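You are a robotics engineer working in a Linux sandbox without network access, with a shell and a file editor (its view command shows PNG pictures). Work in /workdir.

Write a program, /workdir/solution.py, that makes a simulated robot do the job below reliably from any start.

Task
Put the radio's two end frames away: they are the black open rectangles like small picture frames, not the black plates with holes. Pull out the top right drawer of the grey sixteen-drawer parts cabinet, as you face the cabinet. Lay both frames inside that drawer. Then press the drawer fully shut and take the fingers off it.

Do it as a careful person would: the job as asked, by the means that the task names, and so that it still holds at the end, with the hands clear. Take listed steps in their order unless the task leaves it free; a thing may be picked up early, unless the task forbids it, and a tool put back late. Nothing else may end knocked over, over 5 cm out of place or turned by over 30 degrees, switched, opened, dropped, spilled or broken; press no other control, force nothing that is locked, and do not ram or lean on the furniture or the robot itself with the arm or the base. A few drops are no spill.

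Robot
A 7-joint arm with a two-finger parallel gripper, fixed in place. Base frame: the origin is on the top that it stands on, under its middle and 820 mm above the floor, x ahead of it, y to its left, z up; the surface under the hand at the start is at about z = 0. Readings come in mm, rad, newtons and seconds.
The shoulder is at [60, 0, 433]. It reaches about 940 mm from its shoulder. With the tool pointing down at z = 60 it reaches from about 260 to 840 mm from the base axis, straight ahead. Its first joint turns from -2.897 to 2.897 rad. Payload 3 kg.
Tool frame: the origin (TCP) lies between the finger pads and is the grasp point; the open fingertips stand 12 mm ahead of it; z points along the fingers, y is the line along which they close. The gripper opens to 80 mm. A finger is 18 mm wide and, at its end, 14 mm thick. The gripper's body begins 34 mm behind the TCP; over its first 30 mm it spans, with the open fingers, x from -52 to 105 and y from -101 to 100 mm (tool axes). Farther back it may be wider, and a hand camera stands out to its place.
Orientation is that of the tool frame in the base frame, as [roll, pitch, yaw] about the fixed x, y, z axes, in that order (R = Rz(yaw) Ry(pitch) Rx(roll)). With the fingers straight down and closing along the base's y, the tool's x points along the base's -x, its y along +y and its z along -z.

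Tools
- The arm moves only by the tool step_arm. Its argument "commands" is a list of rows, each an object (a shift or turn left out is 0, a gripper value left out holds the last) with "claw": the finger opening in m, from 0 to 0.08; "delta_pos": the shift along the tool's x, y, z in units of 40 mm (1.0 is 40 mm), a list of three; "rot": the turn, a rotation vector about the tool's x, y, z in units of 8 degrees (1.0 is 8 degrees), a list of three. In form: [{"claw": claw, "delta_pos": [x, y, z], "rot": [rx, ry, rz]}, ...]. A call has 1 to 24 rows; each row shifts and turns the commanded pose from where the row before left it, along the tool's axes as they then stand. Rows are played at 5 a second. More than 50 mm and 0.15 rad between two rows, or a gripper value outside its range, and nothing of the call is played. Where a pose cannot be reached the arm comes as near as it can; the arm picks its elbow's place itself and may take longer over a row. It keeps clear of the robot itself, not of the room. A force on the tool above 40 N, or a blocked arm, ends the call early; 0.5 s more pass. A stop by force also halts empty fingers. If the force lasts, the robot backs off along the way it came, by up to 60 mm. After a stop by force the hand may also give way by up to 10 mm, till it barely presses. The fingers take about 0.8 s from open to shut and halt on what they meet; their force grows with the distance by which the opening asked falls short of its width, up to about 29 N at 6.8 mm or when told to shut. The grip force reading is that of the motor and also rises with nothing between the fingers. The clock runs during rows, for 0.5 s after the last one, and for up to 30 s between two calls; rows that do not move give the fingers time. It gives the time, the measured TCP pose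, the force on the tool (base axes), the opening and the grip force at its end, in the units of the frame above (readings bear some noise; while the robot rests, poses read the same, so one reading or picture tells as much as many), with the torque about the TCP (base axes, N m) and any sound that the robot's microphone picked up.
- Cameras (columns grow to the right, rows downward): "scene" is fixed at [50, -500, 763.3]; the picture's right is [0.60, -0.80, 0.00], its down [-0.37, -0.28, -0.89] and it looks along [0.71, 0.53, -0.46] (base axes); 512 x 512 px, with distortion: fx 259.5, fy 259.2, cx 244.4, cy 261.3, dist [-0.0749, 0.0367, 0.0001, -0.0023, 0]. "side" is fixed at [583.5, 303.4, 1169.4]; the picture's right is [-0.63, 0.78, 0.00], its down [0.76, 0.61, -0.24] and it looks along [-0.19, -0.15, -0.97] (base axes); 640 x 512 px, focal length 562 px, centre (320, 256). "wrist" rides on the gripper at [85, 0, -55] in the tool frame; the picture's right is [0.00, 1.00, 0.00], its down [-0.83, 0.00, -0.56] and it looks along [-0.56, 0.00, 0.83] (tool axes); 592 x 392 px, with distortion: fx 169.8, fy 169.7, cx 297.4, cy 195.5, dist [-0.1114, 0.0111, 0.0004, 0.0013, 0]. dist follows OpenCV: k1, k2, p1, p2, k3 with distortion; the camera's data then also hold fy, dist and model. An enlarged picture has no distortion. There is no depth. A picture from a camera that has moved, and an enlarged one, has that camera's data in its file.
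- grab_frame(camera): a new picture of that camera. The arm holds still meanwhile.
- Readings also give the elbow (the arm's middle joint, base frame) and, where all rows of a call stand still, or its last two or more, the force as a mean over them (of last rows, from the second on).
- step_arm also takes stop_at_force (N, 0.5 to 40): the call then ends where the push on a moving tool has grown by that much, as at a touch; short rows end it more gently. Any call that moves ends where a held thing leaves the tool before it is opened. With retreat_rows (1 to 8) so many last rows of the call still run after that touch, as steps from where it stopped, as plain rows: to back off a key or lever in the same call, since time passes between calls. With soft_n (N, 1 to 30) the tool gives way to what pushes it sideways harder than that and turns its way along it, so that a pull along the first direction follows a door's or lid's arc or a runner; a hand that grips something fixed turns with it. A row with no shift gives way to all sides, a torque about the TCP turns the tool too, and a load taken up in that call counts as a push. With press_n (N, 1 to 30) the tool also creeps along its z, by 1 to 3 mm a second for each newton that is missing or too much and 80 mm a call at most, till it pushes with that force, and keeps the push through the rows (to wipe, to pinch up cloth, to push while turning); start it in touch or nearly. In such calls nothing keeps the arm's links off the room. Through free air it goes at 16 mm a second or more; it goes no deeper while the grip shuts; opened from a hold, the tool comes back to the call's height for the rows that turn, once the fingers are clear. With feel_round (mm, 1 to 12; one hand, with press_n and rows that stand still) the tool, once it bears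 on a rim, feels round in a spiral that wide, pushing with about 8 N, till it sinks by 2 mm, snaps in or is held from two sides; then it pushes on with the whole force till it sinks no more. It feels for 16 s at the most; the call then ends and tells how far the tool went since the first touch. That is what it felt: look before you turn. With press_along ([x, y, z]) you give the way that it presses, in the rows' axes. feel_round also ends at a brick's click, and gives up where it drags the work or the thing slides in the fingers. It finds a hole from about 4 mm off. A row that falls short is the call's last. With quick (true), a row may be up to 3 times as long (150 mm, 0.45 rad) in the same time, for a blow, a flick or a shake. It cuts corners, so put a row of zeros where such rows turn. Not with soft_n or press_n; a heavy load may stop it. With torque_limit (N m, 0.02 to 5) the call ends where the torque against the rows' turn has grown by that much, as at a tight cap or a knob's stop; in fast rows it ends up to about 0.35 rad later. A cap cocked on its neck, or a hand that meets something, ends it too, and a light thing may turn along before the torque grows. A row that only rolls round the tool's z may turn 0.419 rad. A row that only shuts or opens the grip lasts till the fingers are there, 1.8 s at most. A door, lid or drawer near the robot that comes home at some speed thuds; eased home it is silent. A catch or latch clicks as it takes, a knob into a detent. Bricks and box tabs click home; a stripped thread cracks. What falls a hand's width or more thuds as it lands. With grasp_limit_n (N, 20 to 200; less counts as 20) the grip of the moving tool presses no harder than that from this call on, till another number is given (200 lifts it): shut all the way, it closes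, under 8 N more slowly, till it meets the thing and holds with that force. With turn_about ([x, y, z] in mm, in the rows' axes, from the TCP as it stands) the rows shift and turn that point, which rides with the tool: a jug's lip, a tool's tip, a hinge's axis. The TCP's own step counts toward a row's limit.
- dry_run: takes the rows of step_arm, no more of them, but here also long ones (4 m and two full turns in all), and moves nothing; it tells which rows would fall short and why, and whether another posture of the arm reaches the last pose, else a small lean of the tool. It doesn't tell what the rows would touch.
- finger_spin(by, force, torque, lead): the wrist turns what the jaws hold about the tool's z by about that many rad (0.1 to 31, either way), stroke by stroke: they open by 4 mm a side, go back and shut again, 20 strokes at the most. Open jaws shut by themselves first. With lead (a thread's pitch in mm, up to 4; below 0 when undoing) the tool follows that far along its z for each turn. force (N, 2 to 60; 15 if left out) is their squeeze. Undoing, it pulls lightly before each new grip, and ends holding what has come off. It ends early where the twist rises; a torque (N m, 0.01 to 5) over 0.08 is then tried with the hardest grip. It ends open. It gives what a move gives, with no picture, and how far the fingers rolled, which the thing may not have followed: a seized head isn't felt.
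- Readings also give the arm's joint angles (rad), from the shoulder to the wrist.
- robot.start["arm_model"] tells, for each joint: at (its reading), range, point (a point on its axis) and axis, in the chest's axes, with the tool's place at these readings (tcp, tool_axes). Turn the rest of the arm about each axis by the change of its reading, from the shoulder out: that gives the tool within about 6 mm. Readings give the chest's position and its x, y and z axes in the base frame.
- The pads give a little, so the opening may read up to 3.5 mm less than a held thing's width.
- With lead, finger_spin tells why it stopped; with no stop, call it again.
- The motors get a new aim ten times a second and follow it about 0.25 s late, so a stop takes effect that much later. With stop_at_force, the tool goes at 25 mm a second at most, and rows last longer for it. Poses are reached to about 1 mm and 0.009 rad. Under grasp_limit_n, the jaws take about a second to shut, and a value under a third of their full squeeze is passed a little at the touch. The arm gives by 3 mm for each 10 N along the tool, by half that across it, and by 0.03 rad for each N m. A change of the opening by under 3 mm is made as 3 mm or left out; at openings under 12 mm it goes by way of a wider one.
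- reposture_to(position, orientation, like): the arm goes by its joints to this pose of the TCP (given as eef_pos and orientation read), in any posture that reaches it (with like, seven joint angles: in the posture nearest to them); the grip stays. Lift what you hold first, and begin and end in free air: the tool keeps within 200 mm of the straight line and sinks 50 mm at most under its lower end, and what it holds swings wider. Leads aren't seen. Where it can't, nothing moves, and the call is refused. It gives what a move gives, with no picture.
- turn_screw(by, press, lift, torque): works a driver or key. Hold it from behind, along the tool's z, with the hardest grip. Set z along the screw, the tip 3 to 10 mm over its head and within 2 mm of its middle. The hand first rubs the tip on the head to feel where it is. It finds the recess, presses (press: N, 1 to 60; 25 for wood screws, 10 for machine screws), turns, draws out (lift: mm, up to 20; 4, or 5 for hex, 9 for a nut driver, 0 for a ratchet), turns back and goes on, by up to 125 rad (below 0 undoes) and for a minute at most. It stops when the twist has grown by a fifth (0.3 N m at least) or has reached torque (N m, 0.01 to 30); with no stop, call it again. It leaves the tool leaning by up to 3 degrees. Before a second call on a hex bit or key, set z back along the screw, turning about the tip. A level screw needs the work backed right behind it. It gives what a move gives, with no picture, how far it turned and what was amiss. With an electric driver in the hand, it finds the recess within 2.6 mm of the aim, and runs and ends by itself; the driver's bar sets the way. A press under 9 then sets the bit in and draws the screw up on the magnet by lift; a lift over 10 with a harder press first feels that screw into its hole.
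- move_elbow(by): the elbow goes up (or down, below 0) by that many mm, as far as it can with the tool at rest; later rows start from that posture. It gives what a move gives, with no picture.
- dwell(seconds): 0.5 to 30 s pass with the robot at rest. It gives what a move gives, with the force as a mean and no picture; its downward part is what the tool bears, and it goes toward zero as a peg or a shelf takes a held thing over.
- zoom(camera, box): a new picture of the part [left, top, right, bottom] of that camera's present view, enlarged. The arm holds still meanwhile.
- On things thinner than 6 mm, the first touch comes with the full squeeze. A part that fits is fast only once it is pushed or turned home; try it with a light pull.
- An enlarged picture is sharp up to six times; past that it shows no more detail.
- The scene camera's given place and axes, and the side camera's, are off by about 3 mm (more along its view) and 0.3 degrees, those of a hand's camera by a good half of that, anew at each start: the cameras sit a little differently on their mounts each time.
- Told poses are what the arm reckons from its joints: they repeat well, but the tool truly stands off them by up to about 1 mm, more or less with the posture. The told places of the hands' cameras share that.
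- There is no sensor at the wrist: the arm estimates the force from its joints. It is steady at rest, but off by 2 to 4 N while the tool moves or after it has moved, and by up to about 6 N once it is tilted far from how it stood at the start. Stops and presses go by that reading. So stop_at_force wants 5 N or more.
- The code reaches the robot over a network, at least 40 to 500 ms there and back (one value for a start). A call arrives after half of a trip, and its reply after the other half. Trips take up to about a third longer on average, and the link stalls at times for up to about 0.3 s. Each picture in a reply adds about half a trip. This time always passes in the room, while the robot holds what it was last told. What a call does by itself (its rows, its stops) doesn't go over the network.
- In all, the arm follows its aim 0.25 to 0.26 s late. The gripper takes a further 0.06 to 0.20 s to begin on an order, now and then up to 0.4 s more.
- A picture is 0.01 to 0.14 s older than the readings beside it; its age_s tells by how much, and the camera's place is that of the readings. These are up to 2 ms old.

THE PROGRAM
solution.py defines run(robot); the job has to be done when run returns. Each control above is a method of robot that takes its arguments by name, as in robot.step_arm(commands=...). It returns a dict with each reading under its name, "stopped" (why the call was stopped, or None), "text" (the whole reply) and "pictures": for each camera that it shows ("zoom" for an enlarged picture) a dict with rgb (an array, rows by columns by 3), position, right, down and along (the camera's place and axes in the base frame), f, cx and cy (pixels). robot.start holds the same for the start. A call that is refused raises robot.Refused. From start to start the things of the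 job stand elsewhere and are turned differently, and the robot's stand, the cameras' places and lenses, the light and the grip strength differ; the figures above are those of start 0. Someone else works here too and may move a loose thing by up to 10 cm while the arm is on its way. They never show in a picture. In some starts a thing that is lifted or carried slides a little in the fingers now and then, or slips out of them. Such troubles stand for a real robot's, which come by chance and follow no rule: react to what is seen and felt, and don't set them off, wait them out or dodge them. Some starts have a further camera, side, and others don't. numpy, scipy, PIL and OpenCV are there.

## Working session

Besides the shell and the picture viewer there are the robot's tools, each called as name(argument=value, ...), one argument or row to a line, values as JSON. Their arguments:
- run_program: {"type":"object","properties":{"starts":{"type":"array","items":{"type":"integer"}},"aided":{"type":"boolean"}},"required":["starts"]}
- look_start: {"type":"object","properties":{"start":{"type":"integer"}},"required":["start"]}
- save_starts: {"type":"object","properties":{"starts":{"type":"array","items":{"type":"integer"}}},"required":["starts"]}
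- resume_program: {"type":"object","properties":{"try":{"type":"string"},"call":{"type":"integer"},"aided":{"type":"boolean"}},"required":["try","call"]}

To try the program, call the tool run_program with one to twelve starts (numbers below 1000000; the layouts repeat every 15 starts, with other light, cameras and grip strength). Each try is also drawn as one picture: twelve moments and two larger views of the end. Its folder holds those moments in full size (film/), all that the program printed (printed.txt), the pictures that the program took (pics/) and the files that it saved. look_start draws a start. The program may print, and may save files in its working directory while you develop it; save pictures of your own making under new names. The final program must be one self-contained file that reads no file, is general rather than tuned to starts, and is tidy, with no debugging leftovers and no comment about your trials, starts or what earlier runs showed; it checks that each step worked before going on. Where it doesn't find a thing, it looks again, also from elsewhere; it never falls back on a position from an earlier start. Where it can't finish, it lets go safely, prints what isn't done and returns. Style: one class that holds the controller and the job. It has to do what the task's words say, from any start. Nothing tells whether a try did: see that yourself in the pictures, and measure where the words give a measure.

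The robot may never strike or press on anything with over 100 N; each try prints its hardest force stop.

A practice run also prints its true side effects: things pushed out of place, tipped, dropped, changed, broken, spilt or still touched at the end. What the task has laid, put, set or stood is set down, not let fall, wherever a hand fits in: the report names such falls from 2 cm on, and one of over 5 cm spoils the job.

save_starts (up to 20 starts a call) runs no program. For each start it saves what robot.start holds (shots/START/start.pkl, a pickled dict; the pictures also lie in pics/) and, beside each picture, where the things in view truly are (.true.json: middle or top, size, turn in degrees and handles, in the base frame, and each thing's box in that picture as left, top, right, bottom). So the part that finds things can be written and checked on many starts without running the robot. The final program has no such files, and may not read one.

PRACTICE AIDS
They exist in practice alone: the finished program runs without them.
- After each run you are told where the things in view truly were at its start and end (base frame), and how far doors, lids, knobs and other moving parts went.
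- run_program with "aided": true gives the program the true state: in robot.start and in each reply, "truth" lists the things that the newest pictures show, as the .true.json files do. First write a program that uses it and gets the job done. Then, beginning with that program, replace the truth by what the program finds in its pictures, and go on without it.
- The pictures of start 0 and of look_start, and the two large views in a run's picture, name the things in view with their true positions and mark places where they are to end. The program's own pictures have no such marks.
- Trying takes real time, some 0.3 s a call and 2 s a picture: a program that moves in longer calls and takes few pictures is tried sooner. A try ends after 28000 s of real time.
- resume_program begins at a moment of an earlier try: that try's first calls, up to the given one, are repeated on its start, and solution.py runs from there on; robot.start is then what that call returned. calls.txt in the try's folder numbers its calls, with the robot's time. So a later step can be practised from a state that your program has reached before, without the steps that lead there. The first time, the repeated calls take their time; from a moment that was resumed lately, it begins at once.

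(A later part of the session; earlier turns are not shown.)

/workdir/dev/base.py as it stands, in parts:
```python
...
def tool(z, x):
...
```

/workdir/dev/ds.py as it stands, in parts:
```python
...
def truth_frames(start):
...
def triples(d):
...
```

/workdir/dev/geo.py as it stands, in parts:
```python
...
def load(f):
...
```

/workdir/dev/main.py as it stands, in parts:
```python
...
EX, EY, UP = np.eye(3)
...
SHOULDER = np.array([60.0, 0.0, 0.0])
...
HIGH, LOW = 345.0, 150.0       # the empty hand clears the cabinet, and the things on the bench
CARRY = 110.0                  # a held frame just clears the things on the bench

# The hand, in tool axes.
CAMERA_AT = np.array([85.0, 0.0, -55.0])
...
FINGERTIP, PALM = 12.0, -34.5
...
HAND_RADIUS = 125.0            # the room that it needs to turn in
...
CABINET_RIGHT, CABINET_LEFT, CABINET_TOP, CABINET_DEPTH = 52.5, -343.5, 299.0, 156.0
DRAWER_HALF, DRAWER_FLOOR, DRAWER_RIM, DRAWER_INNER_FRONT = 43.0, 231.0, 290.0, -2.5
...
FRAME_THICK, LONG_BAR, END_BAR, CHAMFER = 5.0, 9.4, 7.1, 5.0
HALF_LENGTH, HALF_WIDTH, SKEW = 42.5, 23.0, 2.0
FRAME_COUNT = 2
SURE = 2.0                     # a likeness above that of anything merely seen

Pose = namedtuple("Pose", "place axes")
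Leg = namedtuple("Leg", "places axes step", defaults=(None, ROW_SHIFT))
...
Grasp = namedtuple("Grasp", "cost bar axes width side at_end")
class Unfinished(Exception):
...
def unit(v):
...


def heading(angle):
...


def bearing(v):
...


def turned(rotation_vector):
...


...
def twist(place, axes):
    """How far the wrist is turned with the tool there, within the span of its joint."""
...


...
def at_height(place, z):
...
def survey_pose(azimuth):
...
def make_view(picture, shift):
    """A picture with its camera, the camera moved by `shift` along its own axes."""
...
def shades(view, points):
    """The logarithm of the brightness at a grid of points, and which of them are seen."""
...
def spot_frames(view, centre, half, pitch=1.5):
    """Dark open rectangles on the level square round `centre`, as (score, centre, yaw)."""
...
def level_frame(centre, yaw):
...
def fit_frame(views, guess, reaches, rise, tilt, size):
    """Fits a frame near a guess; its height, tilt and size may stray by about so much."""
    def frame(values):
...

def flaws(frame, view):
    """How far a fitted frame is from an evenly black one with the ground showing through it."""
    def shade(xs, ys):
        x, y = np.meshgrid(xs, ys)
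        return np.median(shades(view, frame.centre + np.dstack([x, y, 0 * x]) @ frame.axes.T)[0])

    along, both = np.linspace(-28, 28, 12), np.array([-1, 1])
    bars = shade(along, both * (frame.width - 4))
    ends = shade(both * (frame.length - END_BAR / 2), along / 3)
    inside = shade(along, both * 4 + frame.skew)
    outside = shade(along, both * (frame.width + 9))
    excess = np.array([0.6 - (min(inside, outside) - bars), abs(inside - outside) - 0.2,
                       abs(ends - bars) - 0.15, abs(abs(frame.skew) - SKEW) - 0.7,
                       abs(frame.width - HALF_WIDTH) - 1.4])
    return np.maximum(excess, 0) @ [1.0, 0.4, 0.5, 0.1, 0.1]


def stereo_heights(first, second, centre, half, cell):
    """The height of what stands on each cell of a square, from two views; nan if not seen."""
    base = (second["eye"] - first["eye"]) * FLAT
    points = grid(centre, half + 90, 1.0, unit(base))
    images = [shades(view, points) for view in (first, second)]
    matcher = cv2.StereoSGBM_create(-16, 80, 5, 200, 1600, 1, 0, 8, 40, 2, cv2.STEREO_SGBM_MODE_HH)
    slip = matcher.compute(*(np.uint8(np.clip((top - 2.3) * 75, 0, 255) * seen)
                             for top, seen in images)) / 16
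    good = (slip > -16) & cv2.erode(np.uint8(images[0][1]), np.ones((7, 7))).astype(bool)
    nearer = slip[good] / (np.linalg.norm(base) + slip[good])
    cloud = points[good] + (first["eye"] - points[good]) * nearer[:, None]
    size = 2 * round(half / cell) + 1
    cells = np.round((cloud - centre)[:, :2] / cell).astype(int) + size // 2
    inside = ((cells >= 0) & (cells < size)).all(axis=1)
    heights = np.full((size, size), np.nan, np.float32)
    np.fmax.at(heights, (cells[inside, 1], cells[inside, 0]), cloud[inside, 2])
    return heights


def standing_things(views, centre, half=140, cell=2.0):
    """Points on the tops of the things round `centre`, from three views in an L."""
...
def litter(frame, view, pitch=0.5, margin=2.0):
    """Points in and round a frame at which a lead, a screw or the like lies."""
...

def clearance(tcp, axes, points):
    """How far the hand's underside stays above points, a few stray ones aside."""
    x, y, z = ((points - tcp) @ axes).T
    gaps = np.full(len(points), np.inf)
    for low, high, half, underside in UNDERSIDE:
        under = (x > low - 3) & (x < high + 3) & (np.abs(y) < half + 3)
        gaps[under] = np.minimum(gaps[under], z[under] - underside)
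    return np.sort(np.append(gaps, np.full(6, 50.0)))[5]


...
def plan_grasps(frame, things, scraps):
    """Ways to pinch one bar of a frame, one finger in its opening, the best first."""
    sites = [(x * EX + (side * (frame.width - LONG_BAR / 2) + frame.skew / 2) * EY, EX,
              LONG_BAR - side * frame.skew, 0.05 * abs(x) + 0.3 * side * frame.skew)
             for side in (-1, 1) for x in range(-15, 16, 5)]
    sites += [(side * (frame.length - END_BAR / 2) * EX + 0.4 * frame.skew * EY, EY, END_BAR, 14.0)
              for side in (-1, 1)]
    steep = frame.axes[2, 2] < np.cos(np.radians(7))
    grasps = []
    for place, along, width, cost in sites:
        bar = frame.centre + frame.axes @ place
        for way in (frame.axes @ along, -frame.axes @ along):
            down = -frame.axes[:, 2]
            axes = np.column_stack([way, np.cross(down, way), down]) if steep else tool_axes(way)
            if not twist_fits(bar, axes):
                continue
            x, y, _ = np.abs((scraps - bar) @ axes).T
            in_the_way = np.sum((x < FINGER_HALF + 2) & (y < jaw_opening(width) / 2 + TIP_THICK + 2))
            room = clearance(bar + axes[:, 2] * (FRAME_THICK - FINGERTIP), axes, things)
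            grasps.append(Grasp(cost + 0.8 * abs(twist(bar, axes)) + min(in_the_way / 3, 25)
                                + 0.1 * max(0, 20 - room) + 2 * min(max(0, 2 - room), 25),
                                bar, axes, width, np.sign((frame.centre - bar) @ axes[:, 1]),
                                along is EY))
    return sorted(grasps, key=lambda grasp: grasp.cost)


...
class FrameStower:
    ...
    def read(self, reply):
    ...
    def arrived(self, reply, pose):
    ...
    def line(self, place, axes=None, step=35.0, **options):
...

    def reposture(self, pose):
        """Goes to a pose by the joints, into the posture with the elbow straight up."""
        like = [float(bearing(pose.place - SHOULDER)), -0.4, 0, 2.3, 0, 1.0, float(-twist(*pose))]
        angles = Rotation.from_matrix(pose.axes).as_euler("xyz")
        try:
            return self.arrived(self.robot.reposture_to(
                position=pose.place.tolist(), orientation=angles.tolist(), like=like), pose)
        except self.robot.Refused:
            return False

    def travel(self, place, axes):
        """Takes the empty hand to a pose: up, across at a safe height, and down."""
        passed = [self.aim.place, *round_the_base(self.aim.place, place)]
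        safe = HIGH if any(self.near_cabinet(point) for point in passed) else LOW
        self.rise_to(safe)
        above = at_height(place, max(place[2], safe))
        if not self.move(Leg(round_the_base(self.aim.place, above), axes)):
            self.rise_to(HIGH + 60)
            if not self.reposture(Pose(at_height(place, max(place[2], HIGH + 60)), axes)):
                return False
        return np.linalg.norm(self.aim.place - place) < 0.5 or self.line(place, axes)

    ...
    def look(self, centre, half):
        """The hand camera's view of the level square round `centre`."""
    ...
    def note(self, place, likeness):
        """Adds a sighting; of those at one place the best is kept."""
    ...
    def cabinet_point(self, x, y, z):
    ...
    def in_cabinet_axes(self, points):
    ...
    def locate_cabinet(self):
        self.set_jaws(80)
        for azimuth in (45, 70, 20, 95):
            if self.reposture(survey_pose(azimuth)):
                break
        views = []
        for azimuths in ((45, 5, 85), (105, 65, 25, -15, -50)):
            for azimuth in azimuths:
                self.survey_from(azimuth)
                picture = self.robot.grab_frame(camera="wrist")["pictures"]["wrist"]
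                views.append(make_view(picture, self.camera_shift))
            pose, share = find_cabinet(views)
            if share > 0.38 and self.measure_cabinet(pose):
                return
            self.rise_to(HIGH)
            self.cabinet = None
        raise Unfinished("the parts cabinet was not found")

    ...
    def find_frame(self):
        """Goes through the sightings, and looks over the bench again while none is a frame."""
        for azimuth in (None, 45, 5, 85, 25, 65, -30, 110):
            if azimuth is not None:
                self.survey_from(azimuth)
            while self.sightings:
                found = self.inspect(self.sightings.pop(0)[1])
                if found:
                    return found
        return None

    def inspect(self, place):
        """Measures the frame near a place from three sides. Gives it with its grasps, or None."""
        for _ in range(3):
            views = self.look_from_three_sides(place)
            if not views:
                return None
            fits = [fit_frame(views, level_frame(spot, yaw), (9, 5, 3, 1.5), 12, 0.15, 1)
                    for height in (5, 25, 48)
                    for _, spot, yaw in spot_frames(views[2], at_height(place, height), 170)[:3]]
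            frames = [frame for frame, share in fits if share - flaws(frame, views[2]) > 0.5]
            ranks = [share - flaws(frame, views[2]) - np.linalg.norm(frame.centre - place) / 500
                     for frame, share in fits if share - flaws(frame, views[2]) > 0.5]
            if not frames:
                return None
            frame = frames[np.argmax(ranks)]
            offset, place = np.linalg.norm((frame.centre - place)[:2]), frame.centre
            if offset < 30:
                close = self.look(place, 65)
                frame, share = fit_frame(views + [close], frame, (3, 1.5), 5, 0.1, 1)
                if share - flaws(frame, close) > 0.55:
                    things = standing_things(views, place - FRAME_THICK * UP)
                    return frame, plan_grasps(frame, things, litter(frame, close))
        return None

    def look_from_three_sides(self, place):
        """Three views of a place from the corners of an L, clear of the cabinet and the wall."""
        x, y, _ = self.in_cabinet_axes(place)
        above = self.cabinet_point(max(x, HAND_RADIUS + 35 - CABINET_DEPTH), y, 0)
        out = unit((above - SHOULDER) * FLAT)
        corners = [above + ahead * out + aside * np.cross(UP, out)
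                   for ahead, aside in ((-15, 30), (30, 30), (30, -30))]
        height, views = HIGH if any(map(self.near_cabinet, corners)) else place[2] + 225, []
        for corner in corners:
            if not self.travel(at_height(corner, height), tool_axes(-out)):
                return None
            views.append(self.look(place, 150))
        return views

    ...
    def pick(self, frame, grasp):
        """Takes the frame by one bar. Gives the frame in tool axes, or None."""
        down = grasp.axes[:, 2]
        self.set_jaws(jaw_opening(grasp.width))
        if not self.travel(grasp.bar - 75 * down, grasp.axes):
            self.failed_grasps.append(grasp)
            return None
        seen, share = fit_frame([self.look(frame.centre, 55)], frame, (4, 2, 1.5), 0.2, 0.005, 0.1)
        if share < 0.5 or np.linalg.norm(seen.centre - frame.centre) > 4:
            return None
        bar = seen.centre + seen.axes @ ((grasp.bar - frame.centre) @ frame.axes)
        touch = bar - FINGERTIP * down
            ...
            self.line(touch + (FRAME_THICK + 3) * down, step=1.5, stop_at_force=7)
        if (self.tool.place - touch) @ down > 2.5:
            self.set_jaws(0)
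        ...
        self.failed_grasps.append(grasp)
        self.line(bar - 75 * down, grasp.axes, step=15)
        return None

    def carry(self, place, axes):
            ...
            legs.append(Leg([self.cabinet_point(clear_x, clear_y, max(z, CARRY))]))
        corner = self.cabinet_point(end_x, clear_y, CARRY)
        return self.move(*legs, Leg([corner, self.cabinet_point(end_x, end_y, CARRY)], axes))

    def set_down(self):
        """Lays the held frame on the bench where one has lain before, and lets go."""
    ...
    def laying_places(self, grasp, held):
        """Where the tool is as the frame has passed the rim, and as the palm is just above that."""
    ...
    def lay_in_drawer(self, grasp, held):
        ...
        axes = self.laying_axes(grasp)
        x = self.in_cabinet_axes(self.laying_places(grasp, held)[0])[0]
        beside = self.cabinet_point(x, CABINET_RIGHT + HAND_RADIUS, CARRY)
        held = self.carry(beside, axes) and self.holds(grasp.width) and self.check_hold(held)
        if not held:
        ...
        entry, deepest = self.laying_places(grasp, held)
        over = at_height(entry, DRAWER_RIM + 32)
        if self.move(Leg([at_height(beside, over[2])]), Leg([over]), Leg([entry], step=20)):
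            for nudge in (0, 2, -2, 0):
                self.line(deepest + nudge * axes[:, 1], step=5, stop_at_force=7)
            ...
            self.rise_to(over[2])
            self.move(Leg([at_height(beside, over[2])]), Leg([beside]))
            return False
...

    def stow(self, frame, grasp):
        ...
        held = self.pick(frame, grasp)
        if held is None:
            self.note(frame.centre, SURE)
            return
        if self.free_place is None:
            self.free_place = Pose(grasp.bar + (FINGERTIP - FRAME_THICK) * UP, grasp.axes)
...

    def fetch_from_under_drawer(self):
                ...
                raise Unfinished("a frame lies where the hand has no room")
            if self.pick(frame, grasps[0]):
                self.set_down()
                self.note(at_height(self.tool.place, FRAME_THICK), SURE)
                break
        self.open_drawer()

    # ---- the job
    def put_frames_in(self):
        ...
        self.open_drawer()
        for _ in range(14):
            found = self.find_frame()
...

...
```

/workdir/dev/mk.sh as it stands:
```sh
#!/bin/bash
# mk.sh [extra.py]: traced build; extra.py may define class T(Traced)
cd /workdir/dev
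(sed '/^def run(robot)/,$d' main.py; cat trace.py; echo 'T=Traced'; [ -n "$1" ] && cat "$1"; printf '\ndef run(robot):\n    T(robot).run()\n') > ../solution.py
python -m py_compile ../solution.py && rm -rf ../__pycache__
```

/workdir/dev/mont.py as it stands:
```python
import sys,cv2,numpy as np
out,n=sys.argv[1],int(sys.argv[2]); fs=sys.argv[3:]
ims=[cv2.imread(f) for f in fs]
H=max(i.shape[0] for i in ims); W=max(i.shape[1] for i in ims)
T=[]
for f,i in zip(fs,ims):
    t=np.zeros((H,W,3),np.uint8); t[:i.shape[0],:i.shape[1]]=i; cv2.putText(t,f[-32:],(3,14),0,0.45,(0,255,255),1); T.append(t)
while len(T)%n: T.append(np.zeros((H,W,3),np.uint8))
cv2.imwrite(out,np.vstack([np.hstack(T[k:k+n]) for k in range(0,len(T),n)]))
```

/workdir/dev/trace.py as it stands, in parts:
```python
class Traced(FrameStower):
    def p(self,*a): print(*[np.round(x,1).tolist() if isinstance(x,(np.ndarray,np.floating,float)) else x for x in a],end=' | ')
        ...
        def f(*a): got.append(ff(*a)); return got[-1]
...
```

View /workdir/dev/m.png

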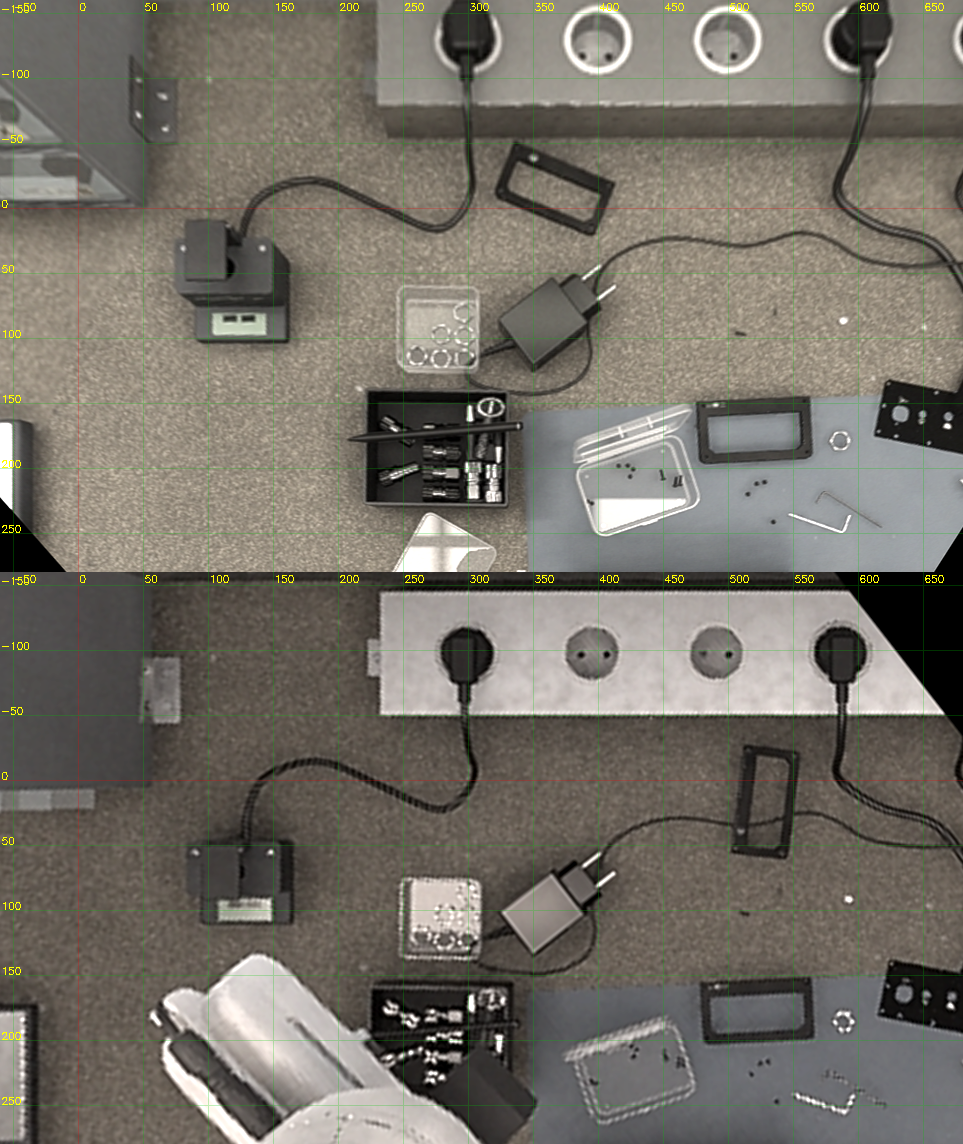

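```bash
cd /workdir/dev; cp main.py main_v2.py; python - <<'E'
s=open('main.py').read()
def rep(a,b,n=1):
    global s
    assert s.count(a)==n,(a,s.count(a)); s=s.replace(a,b)
i=s.index('def flaws('); j=s.index('def stereo_heights')
s=s[:i]+'''def flaws(frame, view):
    """How far a fitted frame is from an evenly black one with something lighter showing through."""
    def shades_at(xs, ys):
        x, y = np.meshgrid(xs, ys)
        return shades(view, frame.centre + np.dstack([x, y, 0 * x]) @ frame.axes.T)[0]

    along, both = np.linspace(-34, 34, 16), np.array([-1, 1])
    bars = np.append(shades_at(along, both * (frame.width - 4)),
                     shades_at(both * (frame.length - END_BAR / 2), along / 2))
    opening = shades_at(0.8 * along, np.linspace(-7, 7, 4) + frame.skew)
    black = np.median(bars)
    excess = np.array([0.6 - (np.median(view["log"]) - black),
                       np.percentile(bars, 90) - black - 0.3,
                       0.4 - np.mean(opening > black + 0.4),
                       abs(abs(frame.skew) - SKEW) - 0.7, abs(frame.width - HALF_WIDTH) - 1.4])
    return np.maximum(excess, 0) @ [1.0, 0.5, 1.0, 0.1, 0.1]


'''+s[j:]
rep('''def clearance(tcp, axes, points):
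    """How far the hand's underside stays above points, a few stray ones aside."""''','''def clearance(tcp, axes, points, margin):
    """How far the hand's underside, widened by a margin, stays above all but a few points."""''')
rep("under = (x > low - 3) & (x < high + 3) & (np.abs(y) < half + 3)","under = (x > low - margin) & (x < high + margin) & (np.abs(y) < half + margin)")
rep('''            room = clearance(bar + axes[:, 2] * (FRAME_THICK - FINGERTIP), axes, things)
            grasps.append(Grasp(cost + 0.8 * abs(twist(bar, axes)) + min(in_the_way / 3, 25)
                                + 0.1 * max(0, 20 - room) + 2 * min(max(0, 2 - room), 25),
                                bar, axes, width, np.sign((frame.centre - bar) @ axes[:, 1]),
                                along is EY))
''','''            tcp = bar + axes[:, 2] * (FRAME_THICK - FINGERTIP)
            room, wide_room = (clearance(tcp, axes, things, margin) for margin in (3, 16))
            risk = (min(in_the_way / 3, 25) + 0.1 * max(0, 20 - room)
                    + 2 * np.clip(2 - room, 0, 25) + 0.6 * np.clip(2 - wide_room, 0, 12))
            grasps.append(Grasp(cost + 0.8 * abs(twist(bar, axes)) + risk, bar, axes, width,
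                                np.sign((frame.centre - bar) @ axes[:, 1]), along is EY))
''')
rep("(self.tool.place - touch) @ down > 2.5","(self.tool.place - touch) @ down > 1.3")
open('main.py','w').write(s)
E
cat > t21.py <<'E'
# survey likeness, old and new flaws
from ds import *
import main_v2
def job(f):
    st=int(f.split('start')[1].split('/')[0]); T=truth_frames(st)
    d=os.path.dirname(f)
    v=make_view(load(f),np.zeros(3)); az=bearing(v['eye']-SHOULDER)
    centre=SHOULDER+500*heading(az)+5*UP; out=[]
    for h in (0,22,45):
        for _,spot,yaw in spot_frames(v,centre+h*UP,400)[:6]:
            fr,sh=fit_frame([v],level_frame(spot,yaw),(6,4,2.5),0.5,0.05,1)
            out.append((f,h,fr.centre,min(np.linalg.norm((t-fr.centre)[:2]) for t in T),sh,flaws(fr,v),main_v2.flaws(fr,v)))
    return out
fs=[]
for d in sorted(glob.glob('../runs/00[78]*')+glob.glob('../runs/01[58]*')):
    z=[f for f in sorted(glob.glob(d+'/pics/*zoom.json')) if int(os.path.basename(f).split('_')[0])<20]
    fs+=[f[:-5]+'.png' for f in z if (lambda j:520<j['position'][2]<540 and j['f']<320)(json.load(open(f)))]
with Pool(2) as p: R=p.map(job,fs)
pickle.dump(R,open('sv.pkl','wb'))
for r in R:
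    if not r: continue
    tr=[x for x in r if x[1]==0 and x[3]<12]; fa=[x for x in r if x[3]>45]
    print(r[0][0][8:19],' '.join('%.2f/%.2f'%(x[4]-x[5],x[4]-x[6]) for x in tr),'| false %.2f/%.2f'%(max([x[4]-x[5] for x in fa]+[0]),max([x[4]-x[6] for x in fa]+[0])),end=' ;; ')
E
OMP_NUM_THREADS=1 python t21.py
```

```text
007_start0/  | false 0.51/0.72 ;; 007_start0/  | false 0.52/0.79 ;; 007_start0/ 0.98/0.98 1.00/1.00 | false 0.35/0.53 ;; 007_start22  | false 0.48/0.74 ;; 007_start22 1.00/1.00 1.00/1.00 | false 0.32/0.43 ;; 007_start22 0.99/0.99 1.00/1.00 | false 0.30/0.21 ;; 007_start29  | false 0.49/0.59 ;; 007_start29  | false 0.48/0.65 ;; 007_start29 0.98/0.98 0.89/0.87 | false 0.29/0.43 ;; 008_start0/  | false 0.45/0.71 ;; 008_start0/  | false 0.52/0.76 ;; 008_start0/ 0.98/0.98 1.00/1.00 | false 0.48/0.51 ;; 008_start1/ 1.00/1.00 | false 0.56/0.79 ;; 008_start1/ 1.00/1.00 1.00/1.00 | false 0.23/0.47 ;; 008_start1/ 1.00/1.00 1.00/1.00 | false 0.29/0.21 ;; 008_start2/  | false 0.52/0.79 ;; 008_start2/ 1.00/1.00 0.93/0.93 | false 0.43/0.45 ;; 008_start2/ 0.99/0.99 0.87/0.87 | false 0.30/0.33 ;; 008_start3/ 0.99/0.99 1.00/1.00 | false 0.56/0.64 ;; 008_start3/ 1.00/1.00 1.00/1.00 | false 0.36/0.34 ;; 008_start3/ 0.82/0.88 | false 0.27/0.17 ;; 008_start4/  | false 0.52/0.63 ;; 008_start4/  | false 0.49/0.71 ;; 008_start4/ 0.85/0.85 1.00/1.00 | false 0.42/0.50 ;; 008_start5/  | false 0.54/0.60 ;; 008_start5/  | false 0.51/0.57 ;; 008_start5/ 1.00/1.00 0.97/0.97 | false 0.31/0.55 ;; 015_start1/ 1.00/1.00 | false 0.52/0.80 ;; 015_start1/ 1.00/1.00 1.00/1.00 | false 0.49/0.55 ;; 015_start1/ 1.00/1.00 0.99/0.99 | false 0.21/0.54 ;; 015_start16 1.00/1.00 | false 0.57/0.62 ;; 015_start16 1.00/1.00 0.98/0.98 | false 0.55/0.48 ;; 015_start16 1.00/1.00 1.00/1.00 | false 0.28/0.30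 ;; 015_start31 1.00/1.00 | false 0.46/0.75 ;; 015_start31 1.00/1.00 1.00/1.00 | false 0.30/0.32 ;; 015_start31 0.73/0.85 1.00/1.00 | false 0.25/0.41 ;; 015_start6/  | false 0.53/0.71 ;; 015_start6/ 1.00/1.00 1.00/1.00 | false 0.26/0.54 ;; 015_start6/ 1.00/1.00 1.00/1.00 | false 0.34/0.44 ;; 015_start8/  | false 0.47/0.70 ;; 015_start8/ 1.00/1.00 1.00/1.00 | false 0.35/0.45 ;; 015_start8/ 1.00/1.00 1.00/1.00 | false 0.27/0.30 ;; 018_start1/ 1.00/1.00 1.00/1.00 | false 0.21/0.52 ;; 018_start1/ 1.00/1.00 1.00/1.00 | false 0.28/0.28 ;; 018_start1/ 1.00/1.00 | false 0.51/0.80 ;; 018_start10 1.00/1.00 1.00/1.00 | false 0.50/0.48 ;; 018_start10 1.00/1.00 0.85/0.89 | false 0.20/0.22 ;; 018_start10 0.61/0.55 | false 0.57/0.84 ;; 018_start9/ 0.99/0.99 | false 0.46/0.72 ;; 018_start9/ 1.00/1.00 1.00/1.00 | false 0.38/0.54 ;; 018_start9/  | false 0.52/0.67 ;; 
```

```bash
cd /workdir/dev; python - <<'E'
s=open('main.py').read()
def rep(a,b,n=1):
    global s
    assert s.count(a)==n,(a,s.count(a)); s=s.replace(a,b)
def between(a,b,new):
    global s
    i=s.index(a); j=s.index(b,i); s=s[:i]+new+s[j:]
rep('''CARRY = 110.0                  # a held frame just clears the things on the bench
''','''CARRY = 110.0                  # a held frame just clears the things on the bench
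LANE = 5.0                     # it is carried this far in front of the line of the cabinet's front
''')
rep('''FRAME_COUNT = 2
''','''FRAME_COUNT, ATTEMPTS = 2, 18
''')
between('def stereo_heights','def stereo_heights','''def best_frame(views, place):
    """The likeliest frame near a place, lying flat or aslant on something; None if there is none."""
    ranked = []
    for height in (5, 25, 48):
        for _, spot, yaw in spot_frames(views[-1], at_height(place, height), 170)[:3]:
            frame, share = fit_frame(views, level_frame(spot, yaw), (9, 5, 3, 1.5), 12, 0.15, 1)
            likeness = share - flaws(frame, views[-1])
            if likeness > 0.5:
                ranked.append((likeness - np.linalg.norm(frame.centre - place) / 500, frame))
    return max(ranked, key=lambda entry: entry[0])[1] if ranked else None


''')
between('    def inspect(self, place):','    def look_from_three_sides','''    def inspect(self, place):
        """Measures the frame near a place from three sides. Gives it with its grasps, or None."""
        for _ in range(3):
            views = self.look_from_three_sides(place)
            frame = views and best_frame(views, place)
            if not frame:
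                return None
            offset, place = np.linalg.norm((frame.centre - place)[:2]), frame.centre
            if offset < 30:
                close = self.look(place, 65)
                frame, share = fit_frame(views + [close], frame, (3, 1.5), 5, 0.1, 1)
                if share - flaws(frame, views[-1]) > 0.55:
                    things = standing_things(views, place - FRAME_THICK * UP)
                    return frame, plan_grasps(frame, things, litter(frame, close))
        return None

''')
rep('''                if found:
                    return found
        return None
''','''                if found and sum(np.linalg.norm(grasp.bar - found[0].centre) < HALF_LENGTH
                                 for grasp in self.failed_grasps) < 6:
                    return found
        return None
''')
rep('''        if not self.travel(grasp.bar - 75 * down, grasp.axes):
            self.failed_grasps.append(grasp)
            return None
''','''        if not self.travel(grasp.bar - 75 * down, grasp.axes):
            return None
''')
rep('''        self.failed_grasps.append(grasp)
        self.line(bar - 75 * down''','''        self.line(bar - 75 * down''')
rep('''        if held is None:
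            self.note(frame.centre, SURE)
''','''        if held is None:
            self.failed_grasps.append(grasp)
            self.note(frame.centre, SURE)
''')
rep('''            if self.pick(frame, grasps[0]):
                self.set_down()
                self.note(at_height(self.tool.place, FRAME_THICK), SURE)
                break
''','''            if self.pick(frame, grasps[0]):
                self.set_down()
                self.note(at_height(self.tool.place, FRAME_THICK), SURE)
                break
            self.failed_grasps.append(grasps[0])
''')
rep("for _ in range(14):","for _ in range(ATTEMPTS):")
rep('''        corner = self.cabinet_point(end_x, clear_y, CARRY)
        return self.move(*legs, Leg([corner, self.cabinet_point(end_x, end_y, CARRY)], axes))
''','''        corners = ((LANE, clear_y), (LANE, end_y), (end_x, end_y))
        return self.move(*legs, Leg([self.cabinet_point(*xy, CARRY) for xy in corners], axes))
''')
rep('''        x = self.in_cabinet_axes(self.laying_places(grasp, held)[0])[0]
        beside = self.cabinet_point(x, CABINET_RIGHT + HAND_RADIUS, CARRY)
''','''        beside = self.cabinet_point(LANE, CABINET_RIGHT + HAND_RADIUS, CARRY)
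''')
rep('''        over = at_height(entry, DRAWER_RIM + 32)
        if self.move(Leg([at_height(beside, over[2])]), Leg([over]), Leg([entry], step=20)):
''','''        x, y, _ = self.in_cabinet_axes(entry)
        raised, over = (self.cabinet_point(x, y, DRAWER_RIM + 32) for y in (CABINET_RIGHT + HAND_RADIUS, y))
        if self.move(Leg([raised]), Leg([over]), Leg([entry], step=20)):
''')
rep("self.move(Leg([at_height(beside, over[2])]), Leg([beside]))","self.move(Leg([raised]), Leg([beside]))")
between('    def reposture(self, pose):','    def travel','''    def reposture(self, pose, like=None):
        """Goes to a pose by the joints; if no posture is given, with the elbow straight up."""
        if like is None:
            like = [bearing(pose.place - SHOULDER), -0.4, 0, 2.3, 0, 1.0, -twist(*pose)]
        angles = Rotation.from_matrix(pose.axes).as_euler("xyz")
        try:
            return self.arrived(self.robot.reposture_to(
                position=pose.place.tolist(), orientation=angles.tolist(),
                like=[float(angle) for angle in like]), pose)
        except self.robot.Refused:
            return False

    def leave_start_posture(self):
        """Goes to the first survey pose. Stretching the elbow frees an arm behind the camera mast."""
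        start, model = self.tool, self.robot.start["arm_model"]
        elbow = np.add(self.robot.start["chest position"], model["point"][3])
        for stretch in (0.55, 1.1, 1.5, None):
            if self.reposture(survey_pose(45)) or stretch is None:
                return
            turn = turned(-stretch * unit(model["axis"][3]))
            self.reposture(Pose(elbow + turn @ (start.place - elbow), turn @ start.axes),
                           like=model["at"] - stretch * np.eye(7)[3])

''')
rep('''        for azimuth in (45, 70, 20, 95):
            if self.reposture(survey_pose(azimuth)):
                break
''','''        self.leave_start_posture()
''')
open('main.py','w').write(s)
E
cat > exp9.py <<'E'
ATTEMPTS=30
class Proxy:
    def __init__(s,r): s.r=r; s.Refused=r.Refused; s.start=r.start; s.drop=None; s.truth=[]
    def __getattr__(s,n):
        f=getattr(s.r,n)
        def g(**k):
            if n=='step_arm' and s.drop is not None:
                rows=k['commands']; i=min(int(s.drop*len(rows)),len(rows)-1); rows[i]['claw']=0.03; k['commands']=rows[:i+2]; s.drop=None
                r=dict(f(**k)); r['stopped']=r['stopped'] or 'dropped'; return r
            r=f(**k)
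            if n=='zoom' and 'truth' in r: s.truth=[t for t in r['truth'] if t['name']=='end frame']
            return r
        return g
class T(Traced):
    N=5; HIGHP=0.5
    def __init__(s,robot):
        super().__init__(Proxy(robot)); s.rng=np.random.default_rng(int(abs(robot.start['eef_pos'][0])*10)+SEED); s.n=0; s.mode=None
    def c(s,p): return np.round(s.in_cabinet_axes(np.array(p,float))).astype(int).tolist()
    def lay_in_drawer(s,grasp,held):
        s.mode=None
        if s.n<s.N and (s.stowed==0)==FIRST:
            s.n+=1; s.mode='high' if s.rng.random()<s.HIGHP else 'low'
            if s.mode=='low': s.robot.drop=s.rng.random()
        r=super().lay_in_drawer(grasp,held)
        if s.mode: s.p('DROP',s.mode,s.c(s.tool.place))
        return r
    def check_hold(s,held):
        r=super().check_hold(held)
        if r and s.mode=='high': s.robot.drop=s.rng.random()*0.8
        return r
    def read(s,reply):
        if reply['stopped']=='dropped': return FrameStower.read(s,reply)
        return super().read(reply)
    def move(s,*l,**o):
        if s.robot.drop is not None: return FrameStower.move(s,*l,**o)
        return super().move(*l,**o)
    def inspect(s,place):
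        r=FrameStower.inspect(s,place)
        tr=[(s.c(t['centre']),t.get('tilt')) for t in s.robot.truth if not r or np.linalg.norm(np.array(t['centre'])-r[0].centre)<60]
        if r: s.p('got',s.c(r[0].centre),round(np.degrees(np.arccos(r[0].axes[2,2]))),tr)
        else: s.p('NONE',s.c(place),tr)
        return r
    def pick(self,frame,grasp):
        held=FrameStower.pick(self,frame,grasp)
        self.p('\npick c%d w%.0f'%(grasp.cost,grasp.width),held.centre[2] if held else 'FAIL')
        return held
SEED=0; FIRST=False
E
./mk.sh exp9.py
```

```text
(no output)
```

run_program(
  starts=[7,10,9],
  aided=true,
)

```text
start 7: the program ran to its end; ended at 638 s after 336 calls; force stops 1, the hardest at 40 N; side effects: end frame was dropped, not set down; picture: runs/023_start7/film.png
truly, at the start (base frame, mm): top right parts cabinet drawer middle [212.0, 728.0, 248.0], slid to 0.0 (shut 0.0, open 125.0); end frame middle [406.0, 185.0, 4.0], turned -42.0 degrees; top right parts cabinet drawer inside top [213.0, 729.0, 231.0], turned -45.0 degrees; end frame middle [474.0, 330.0, 5.0], turned -143.0 degrees
truly, at the end (base frame, mm): top right parts cabinet drawer middle [212.0, 728.0, 248.0], slid to -0.0 (shut 0.0, open 125.0); end frame middle [194.0, 729.0, 233.0], turned -135.0 degrees; end frame middle [261.0, 507.0, 3.0], turned -133.0 degrees; second right parts cabinet drawer middle [212.0, 728.0, 175.0], slid to 0.0 (shut 0.0, open 125.0); charger's contact lid middle [208.0, 540.0, 67.0], turned to -0.0 degrees (shut 0.0, open 110.0); top third parts cabinet drawer middle [143.0, 797.0, 248.0], slid to 0.0 (shut 0.0, open 125.0); third right parts cabinet drawer middle [212.0, 728.0, 102.0], slid to 0.0 (shut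 0.0, open 125.0); cell charger plug middle [443.0, 528.0, 36.0], turned -45.0 degrees; cell charger cord middle [328.0, 517.0, 12.0]; second third parts cabinet drawer middle [143.0, 797.0, 175.0], slid to 0.0 (shut 0.0, open 125.0); AA cell charger middle [200.0, 532.0, 31.0], turned -45.0 degrees; black fineliner middle [232.0, 348.0, 42.0], turned 140.0 degrees; clear nut tub middle [288.0, 407.0, 12.0], turned -46.0 degrees; thin hex nut middle [312.0, 407.0, 2.0], turned 22.0 degrees; tinned wire coil middle [273.0, 336.0, 26.0], turned -45.0 degrees; mains adapter middle [353.0, 354.0, 13.0], turned -97.0 degrees
truly, parts that move: top right parts cabinet drawer slides from 0 (shut) to 125 (open) mm: 0 at the start, 0 to 122.9 on the way, -0 at the end; clear screw box lid turns from 0 (shut) to 175 (open) degrees: 95 at the start, 95 to 95 on the way, 95 at the end; top third parts cabinet drawer slides from 0 (shut) to 125 (open) mm: 0 at the start, 0 to 0 on the way, 0 at the end; top second parts cabinet drawer slides from 0 (shut) to 125 (open) mm: 0 at the start, 0 to 0 on the way, 0 at the end; second third parts cabinet drawer slides from 0 (shut) to 125 (open) mm: 0 at the start, 0 to 0 on the way, 0 at the end; second right parts cabinet drawer slides from 0 (shut) to 125 (open) mm: 0 at the start, 0 to 0 on the way, 0 at the end; second second parts cabinet drawer slides from 0 (shut) to 125 (open) mm: 0 at the start, 0 to 0 on the way, 0 at the end; top left parts cabinet drawer slides from 0 (shut) to 125 (open) mm: 0 at the start, 0 to 0 on the way, 0 at the end
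STOP 8.6
e [-100, 149, 888] the force on the tool passed its limit at 40 N (the readings are from  | got [174, 521, 7] 0 [([174, 522, 5], 0)] | 
pick c0 w11 7.9 | hand 0.97 -0.4 2.3  | z 257.4 | dark 2164 | got [23, 467, 8] 4 [([24, 467, 6], 4)] | 
pick c0 w12 5.2 | hand 1.00 0.0 3.3  | DROP high [42, 178, 258] | dark 0 | got [50, 191, 7] 1 [([49, 191, 4], 0)] | 
pick c23 w7 FAIL | got [49, 191, 6] 2 [([49, 191, 4], 0)] | 
pick c31 w7 FAIL | got [49, 191, 5] 2 [([49, 191, 4], 0)] | 
pick c60 w7 FAIL | got [49, 191, 6] 1 [([49, 191, 4], 0)] | 
pick c56 w7 FAIL | got [49, 191, 7] 1 [([49, 191, 4], 0)] | 
pick c53 w7 FAIL | got [49, 191, 7] 1 [([49, 191, 4], 0)] | 
pick c56 w7 FAIL | got [49, 191, 6] 1 [([49, 191, 4], 0)] | NONE [390, -5, 51] [([58, -14, 234], 0), ([49, 191, 4], 0)] | NONE [199, 278, 51] [([58, -14, 234], 0), ([49, 191, 4], 0)] | got [49, 191, 5] 1 [([49, 191, 4], 0)] | got [49, 191, 4] 1 [([49, 191, 4], 0)] | NONE [390, -5, 51] [([58, -14, 234], 0), ([49, 191, 4], 0)] | NONE [199, 278, 51] [([58, -14, 234], 0), ([49, 191, 4], 0)] | got [49, 191, 3] 1 [([49, 191, 4], 0)] | got [49, 191, 4] 1 [([49, 191, 4], 0)] | got [49, 191, 5] 1 [([49, 191, 4], 0)] | FETCH | got [49, 191, 6] 2 [([49, 191, 4], 0)] | got [49, 191, 5] 1 [([49, 191, 4], 0)] | got [49, 191, 6] 1 [([49, 191, 4], 0)] | got [49, 191, 4] 2 [([49, 191, 4], 0)] | got [49, 191, 5] 1 [([49, 191, 4], 0)] | got [49, 191, 7] 1 [([49, 191, 4], 0)] | Stopped: a frame was not found.
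Not done: 1 of the end frames not laid in the drawer.

start 10: the program ran to its end; ended at 339 s after 211 calls; force stops 0; side effects: none; picture: runs/023_start10/film.png
truly, at the start (base frame, mm): top right parts cabinet drawer middle [177.0, 763.0, 248.0], slid to 0.0 (shut 0.0, open 125.0); end frame middle [371.0, 221.0, 4.0], turned -42.0 degrees; top right parts cabinet drawer inside top [178.0, 764.0, 231.0], turned -45.0 degrees; end frame middle [397.0, 308.0, 3.0], turned -140.0 degrees
truly, at the end (base frame, mm): top right parts cabinet drawer middle [177.0, 763.0, 248.0], slid to -0.0 (shut 0.0, open 125.0); end frame middle [162.0, 770.0, 233.0], turned -136.0 degrees; top right parts cabinet drawer inside top [178.0, 764.0, 231.0], turned -45.0 degrees; end frame middle [176.0, 743.0, 237.0], turned -136.0 degrees; red toroid core middle [76.0, 787.0, 235.0], turned -32.0 degrees; red toroid core middle [88.0, 815.0, 235.0], turned -35.0 degrees; top third parts cabinet drawer middle [108.0, 832.0, 248.0], slid to 0.0 (shut 0.0, open 125.0); red toroid core middle [110.0, 833.0, 235.0], turned -36.0 degrees; quartz crystal middle [147.0, 715.0, 160.0], turned -49.0 degrees; second right parts cabinet drawer middle [177.0, 763.0, 175.0], slid to 0.0 (shut 0.0, open 125.0); spare control knob middle [70.0, 794.0, 165.0], turned -53.0 degrees; second third parts cabinet drawer middle [108.0, 832.0, 175.0], slid to 0.0 (shut 0.0, open 125.0); top second parts cabinet drawer middle [40.0, 900.0, 248.0], slid to 0.0 (shut 0.0, open 125.0); hexagon coax adapter middle [141.0, 722.0, 91.0], turned -57.0 degrees; third right parts cabinet drawer middle [177.0, 763.0, 102.0], slid to 0.0 (shut 0.0, open 125.0); second second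 parts cabinet drawer middle [40.0, 900.0, 175.0], slid to 0.0 (shut 0.0, open 125.0)
truly, parts that move: top right parts cabinet drawer slides from 0 (shut) to 125 (open) mm: 0 at the start, 0 to 122.5 on the way, -0 at the end; clear screw box lid turns from 0 (shut) to 175 (open) degrees: 95 at the start, 95 to 95 on the way, 95 at the end; top third parts cabinet drawer slides from 0 (shut) to 125 (open) mm: 0 at the start, 0 to 0 on the way, 0 at the end; top second parts cabinet drawer slides from 0 (shut) to 125 (open) mm: 0 at the start, 0 to 0 on the way, 0 at the end; second third parts cabinet drawer slides from 0 (shut) to 125 (open) mm: 0 at the start, 0 to 0 on the way, 0 at the end; second right parts cabinet drawer slides from 0 (shut) to 125 (open) mm: 0 at the start, 0 to 0 on the way, 0 at the end; second second parts cabinet drawer slides from 0 (shut) to 125 (open) mm: 0 at the start, 0 to 0 on the way, 0 at the end; top left parts cabinet drawer slides from 0 (shut) to 125 (open) mm: 0 at the start, 0 to 0 on the way, 0 at the end
got [170, 522, 7] 1 [([169, 521, 5], 0)] | 
pick c0 w11 7.6 | hand 0.97 -0.1 2.4  | z 255.0 | dark 2267 | got [90, 478, 6] 0 [([90, 477, 4], 0)] | 
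pick c1 w7 6.9 | DROP low [4, 177, 109] | got [21, 201, 9] 9 [([21, 200, 7], 176)] | 
pick c23 w7 7.8 | DROP low [6, 178, 110] | got [-34, 193, 8] 5 [([-33, 191, 8], 175)] | 
pick c2 w7 4.5 | hand 0.97 0.3 5.2  | DROP high [54, 178, 301] | dark 0 | got [38, 197, 7] 3 [([38, 195, 4], 0)] | 
pick c8 w7 6.9 | DROP low [6, 178, 110] | got [48, 233, 8] 7 [([49, 233, 6], 4)] | 
pick c15 w7 10.2 | hand 0.95 0.1 0.5  | DROP high [81, 178, 304] | dark 0 | got [13, 185, 9] 8 [([16, 184, 6], 8)] | 
pick c19 w9 9.5 | hand 0.60 0.0 0.6  | z 256.6 | dark 1756 |

start 9: the program ran to its end; ended at 337 s after 213 calls; force stops 0; side effects: none; picture: runs/023_start9/film.png
truly, at the start (base frame, mm): top right parts cabinet drawer middle [665.0, 364.0, 248.0], slid to 0.0 (shut 0.0, open 125.0); end frame middle [418.0, -156.0, 4.0], turned -87.0 degrees; end frame middle [603.0, -3.0, 3.0], turned 68.0 degrees
truly, at the end (base frame, mm): top right parts cabinet drawer middle [665.0, 364.0, 248.0], slid to -0.0 (shut 0.0, open 125.0); end frame middle [647.0, 350.0, 238.0], turned 0.0 degrees; top right parts cabinet drawer inside top [667.0, 364.0, 231.0], turned -90.0 degrees; end frame middle [647.0, 350.0, 233.0], turned 0.0 degrees; red toroid core middle [610.0, 453.0, 235.0], turned -77.0 degrees; red toroid core middle [639.0, 464.0, 235.0], turned -80.0 degrees; top third parts cabinet drawer middle [665.0, 461.0, 248.0], slid to 0.0 (shut 0.0, open 125.0); red toroid core middle [667.0, 461.0, 235.0], turned -81.0 degrees; second right parts cabinet drawer middle [665.0, 364.0, 175.0], slid to 0.0 (shut 0.0, open 125.0); spare control knob middle [612.0, 462.0, 165.0], turned -98.0 degrees; second third parts cabinet drawer middle [665.0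, 461.0, 175.0], slid to 0.0 (shut 0.0, open 125.0); top second parts cabinet drawer middle [665.0, 558.0, 248.0], slid to 0.0 (shut 0.0, open 125.0); hexagon coax adapter middle [611.0, 360.0, 91.0], turned -102.0 degrees; third right parts cabinet drawer middle [665.0, 364.0, 102.0], slid to 0.0 (shut 0.0, open 125.0); second second parts cabinet drawer middle [665.0, 558.0, 175.0], slid to 0.0 (shut 0.0, open 125.0); white power resistor middle [611.0, 473.0, 89.0], turned -108.0 degrees
truly, parts that move: top right parts cabinet drawer slides from 0 (shut) to 125 (open) mm: 0 at the start, 0 to 122.7 on the way, -0 at the end; top third parts cabinet drawer slides from 0 (shut) to 125 (open) mm: 0 at the start, 0 to 0 on the way, 0 at the end; top second parts cabinet drawer slides from 0 (shut) to 125 (open) mm: 0 at the start, 0 to 0 on the way, 0 at the end; second third parts cabinet drawer slides from 0 (shut) to 125 (open) mm: 0 at the start, 0 to 0 on the way, 0 at the end; second right parts cabinet drawer slides from 0 (shut) to 125 (open) mm: 0 at the start, 0 to 0 on the way, 0 at the end; second second parts cabinet drawer slides from 0 (shut) to 125 (open) mm: 0 at the start, 0 to 0 on the way, 0 at the end; top left parts cabinet drawer slides from 0 (shut) to 125 (open) mm: 0 at the start, 0 to 0 on the way, 0 at the end; charger's contact lid turns from 0 (shut) to 110 (open) degrees: -0 at the start, -0 to -0 on the way, -0 at the end
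got [-9, 368, 4] 1 [([-8, 367, 4], 0)] | 
pick c10 w7 9.5 | hand 1.00 -0.5 0.3  | z 256.5 | dark 2109 | got [177, 520, 7] 1 [([177, 519, 5], 0)] | 
pick c1 w11 8.2 | DROP low [159, 520, 110] | got [177, 520, 7] 1 [([177, 519, 5], 0)] | 
pick c1 w11 8.4 | DROP low [7, 178, 110] | got [13, 174, 9] 5 [([13, 174, 7], 5)] | 
pick c21 w7 4.9 | hand 0.39 0.2 4.8 SLID | DROP high [5, 178, 110] | STOP 188.7 [589, 186, 109] stopped in row 1: the held thing left the tool; the commanded pose is  | SHORT [588.6, 185.8, 108.8] [588.4, 7.6, 108.6] | got [-63, 177, 4] 2 [([-64, 177, 4], 0)] | 
pick c9 w11 9.6 | hand 0.95 0.6 2.2  | DROP high [52, 179, 233] | dark 0 | got [18, 329, 6] 0 [([19, 328, 4], 180)] | 
pick c1 w11 8.1 | DROP low [4, 257, 110] | got [-23, 298, 38] 37 [([-23, 297, 38], 142)] | 
pick c1 w7 3.7 | hand 0.60 -0.1 0.7  | z 255.9 | dark 808 |
```

```bash
cd /workdir/dev; python - <<'E'
from ds import *
d='../runs/023_start7'
c=np.array([212,728,0.]); R=turned(np.radians(225)*UP); c=c+R@[73,0,0]
hv=[]
for f in sorted(glob.glob(d+'/pics/*zoom.json')):
    j=json.load(open(f))
    if j['position'][2]<150: print(f[-13:-10],np.round((np.array(j['position'])-c)@R),np.round(np.array(j['along'])@R,2)); hv.append(f[:-5]+'.png')
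T=triples(d); print(T[3])
os.system('python mont.py m.png 2 '+T[3][0][2]+' '+T[3][1]+' '+' '.join(hv[2:6]))
E
grep -v zoom ../runs/023_start7/calls.txt | sed -n '85,135p' | tr '\n' ';'
```

```text
060 [152. 604. 137.] [ 0.03 -0.56 -0.83]
092 [ 95. 439. 137.] [-0.56  0.07 -0.83]
119 [ 84. 277. 138.] [ 0.02 -0.56 -0.83]
136 [ 13. 104. 138.] [-0.02  0.56 -0.83]
155 [124. 212. 134.] [-0.57 -0.03 -0.82]
172 [-49. 204. 135.] [ 0.57  0.02 -0.82]
188 [133. 211. 137.] [-0.56 -0.02 -0.83]
205 [142. 212. 136.] [-0.56 -0.02 -0.82]
(['../runs/023_start7/pics/126_zoom.png', '../runs/023_start7/pics/128_zoom.png', '../runs/023_start7/pics/130_zoom.png'], '../runs/023_start7/pics/131_zoom.png')
117 210.6 s step_arm;119 212.3 s step_arm;122 217.5 s step_arm;123 219.5 s step_arm;124 221.0 s step_arm;126 222.6 s step_arm;127 224.9 s step_arm;128 226.8 s step_arm;129 229.4 s step_arm;130 230.9 s step_arm;132 232.6 s step_arm;134 234.3 s step_arm;137 239.6 s step_arm;138 244.5 s step_arm;139 245.9 s step_arm;141 247.4 s step_arm;142 249.8 s step_arm;143 251.5 s step_arm;144 254.1 s step_arm;145 259.0 s step_arm;147 260.7 s step_arm;149 262.4 s step_arm;152 267.6 s step_arm;153 269.6 s step_arm;154 270.9 s step_arm;156 272.4 s step_arm;157 274.8 s step_arm;158 276.6 s step_arm;159 279.1 s step_arm;160 280.7 s step_arm;162 282.4 s step_arm;164 284.1 s step_arm;167 289.2 s step_arm;168 291.1 s step_arm;169 292.5 s step_arm;171 294.0 s step_arm;172 296.4 s step_arm;173 298.2 s step_arm;174 300.7 s step_arm;175 302.3 s step_arm;177 303.9 s step_arm;179 305.7 s step_arm;182 314.4 s step_arm;183 315.8 s step_arm;185 317.9 s step_arm;187 319.6 s step_arm;189 324.6 s step_arm;190 326.9 s step_arm;191 328.3 s step_arm;193 330.0 s step_arm;195 331.7 s step_arm;
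```

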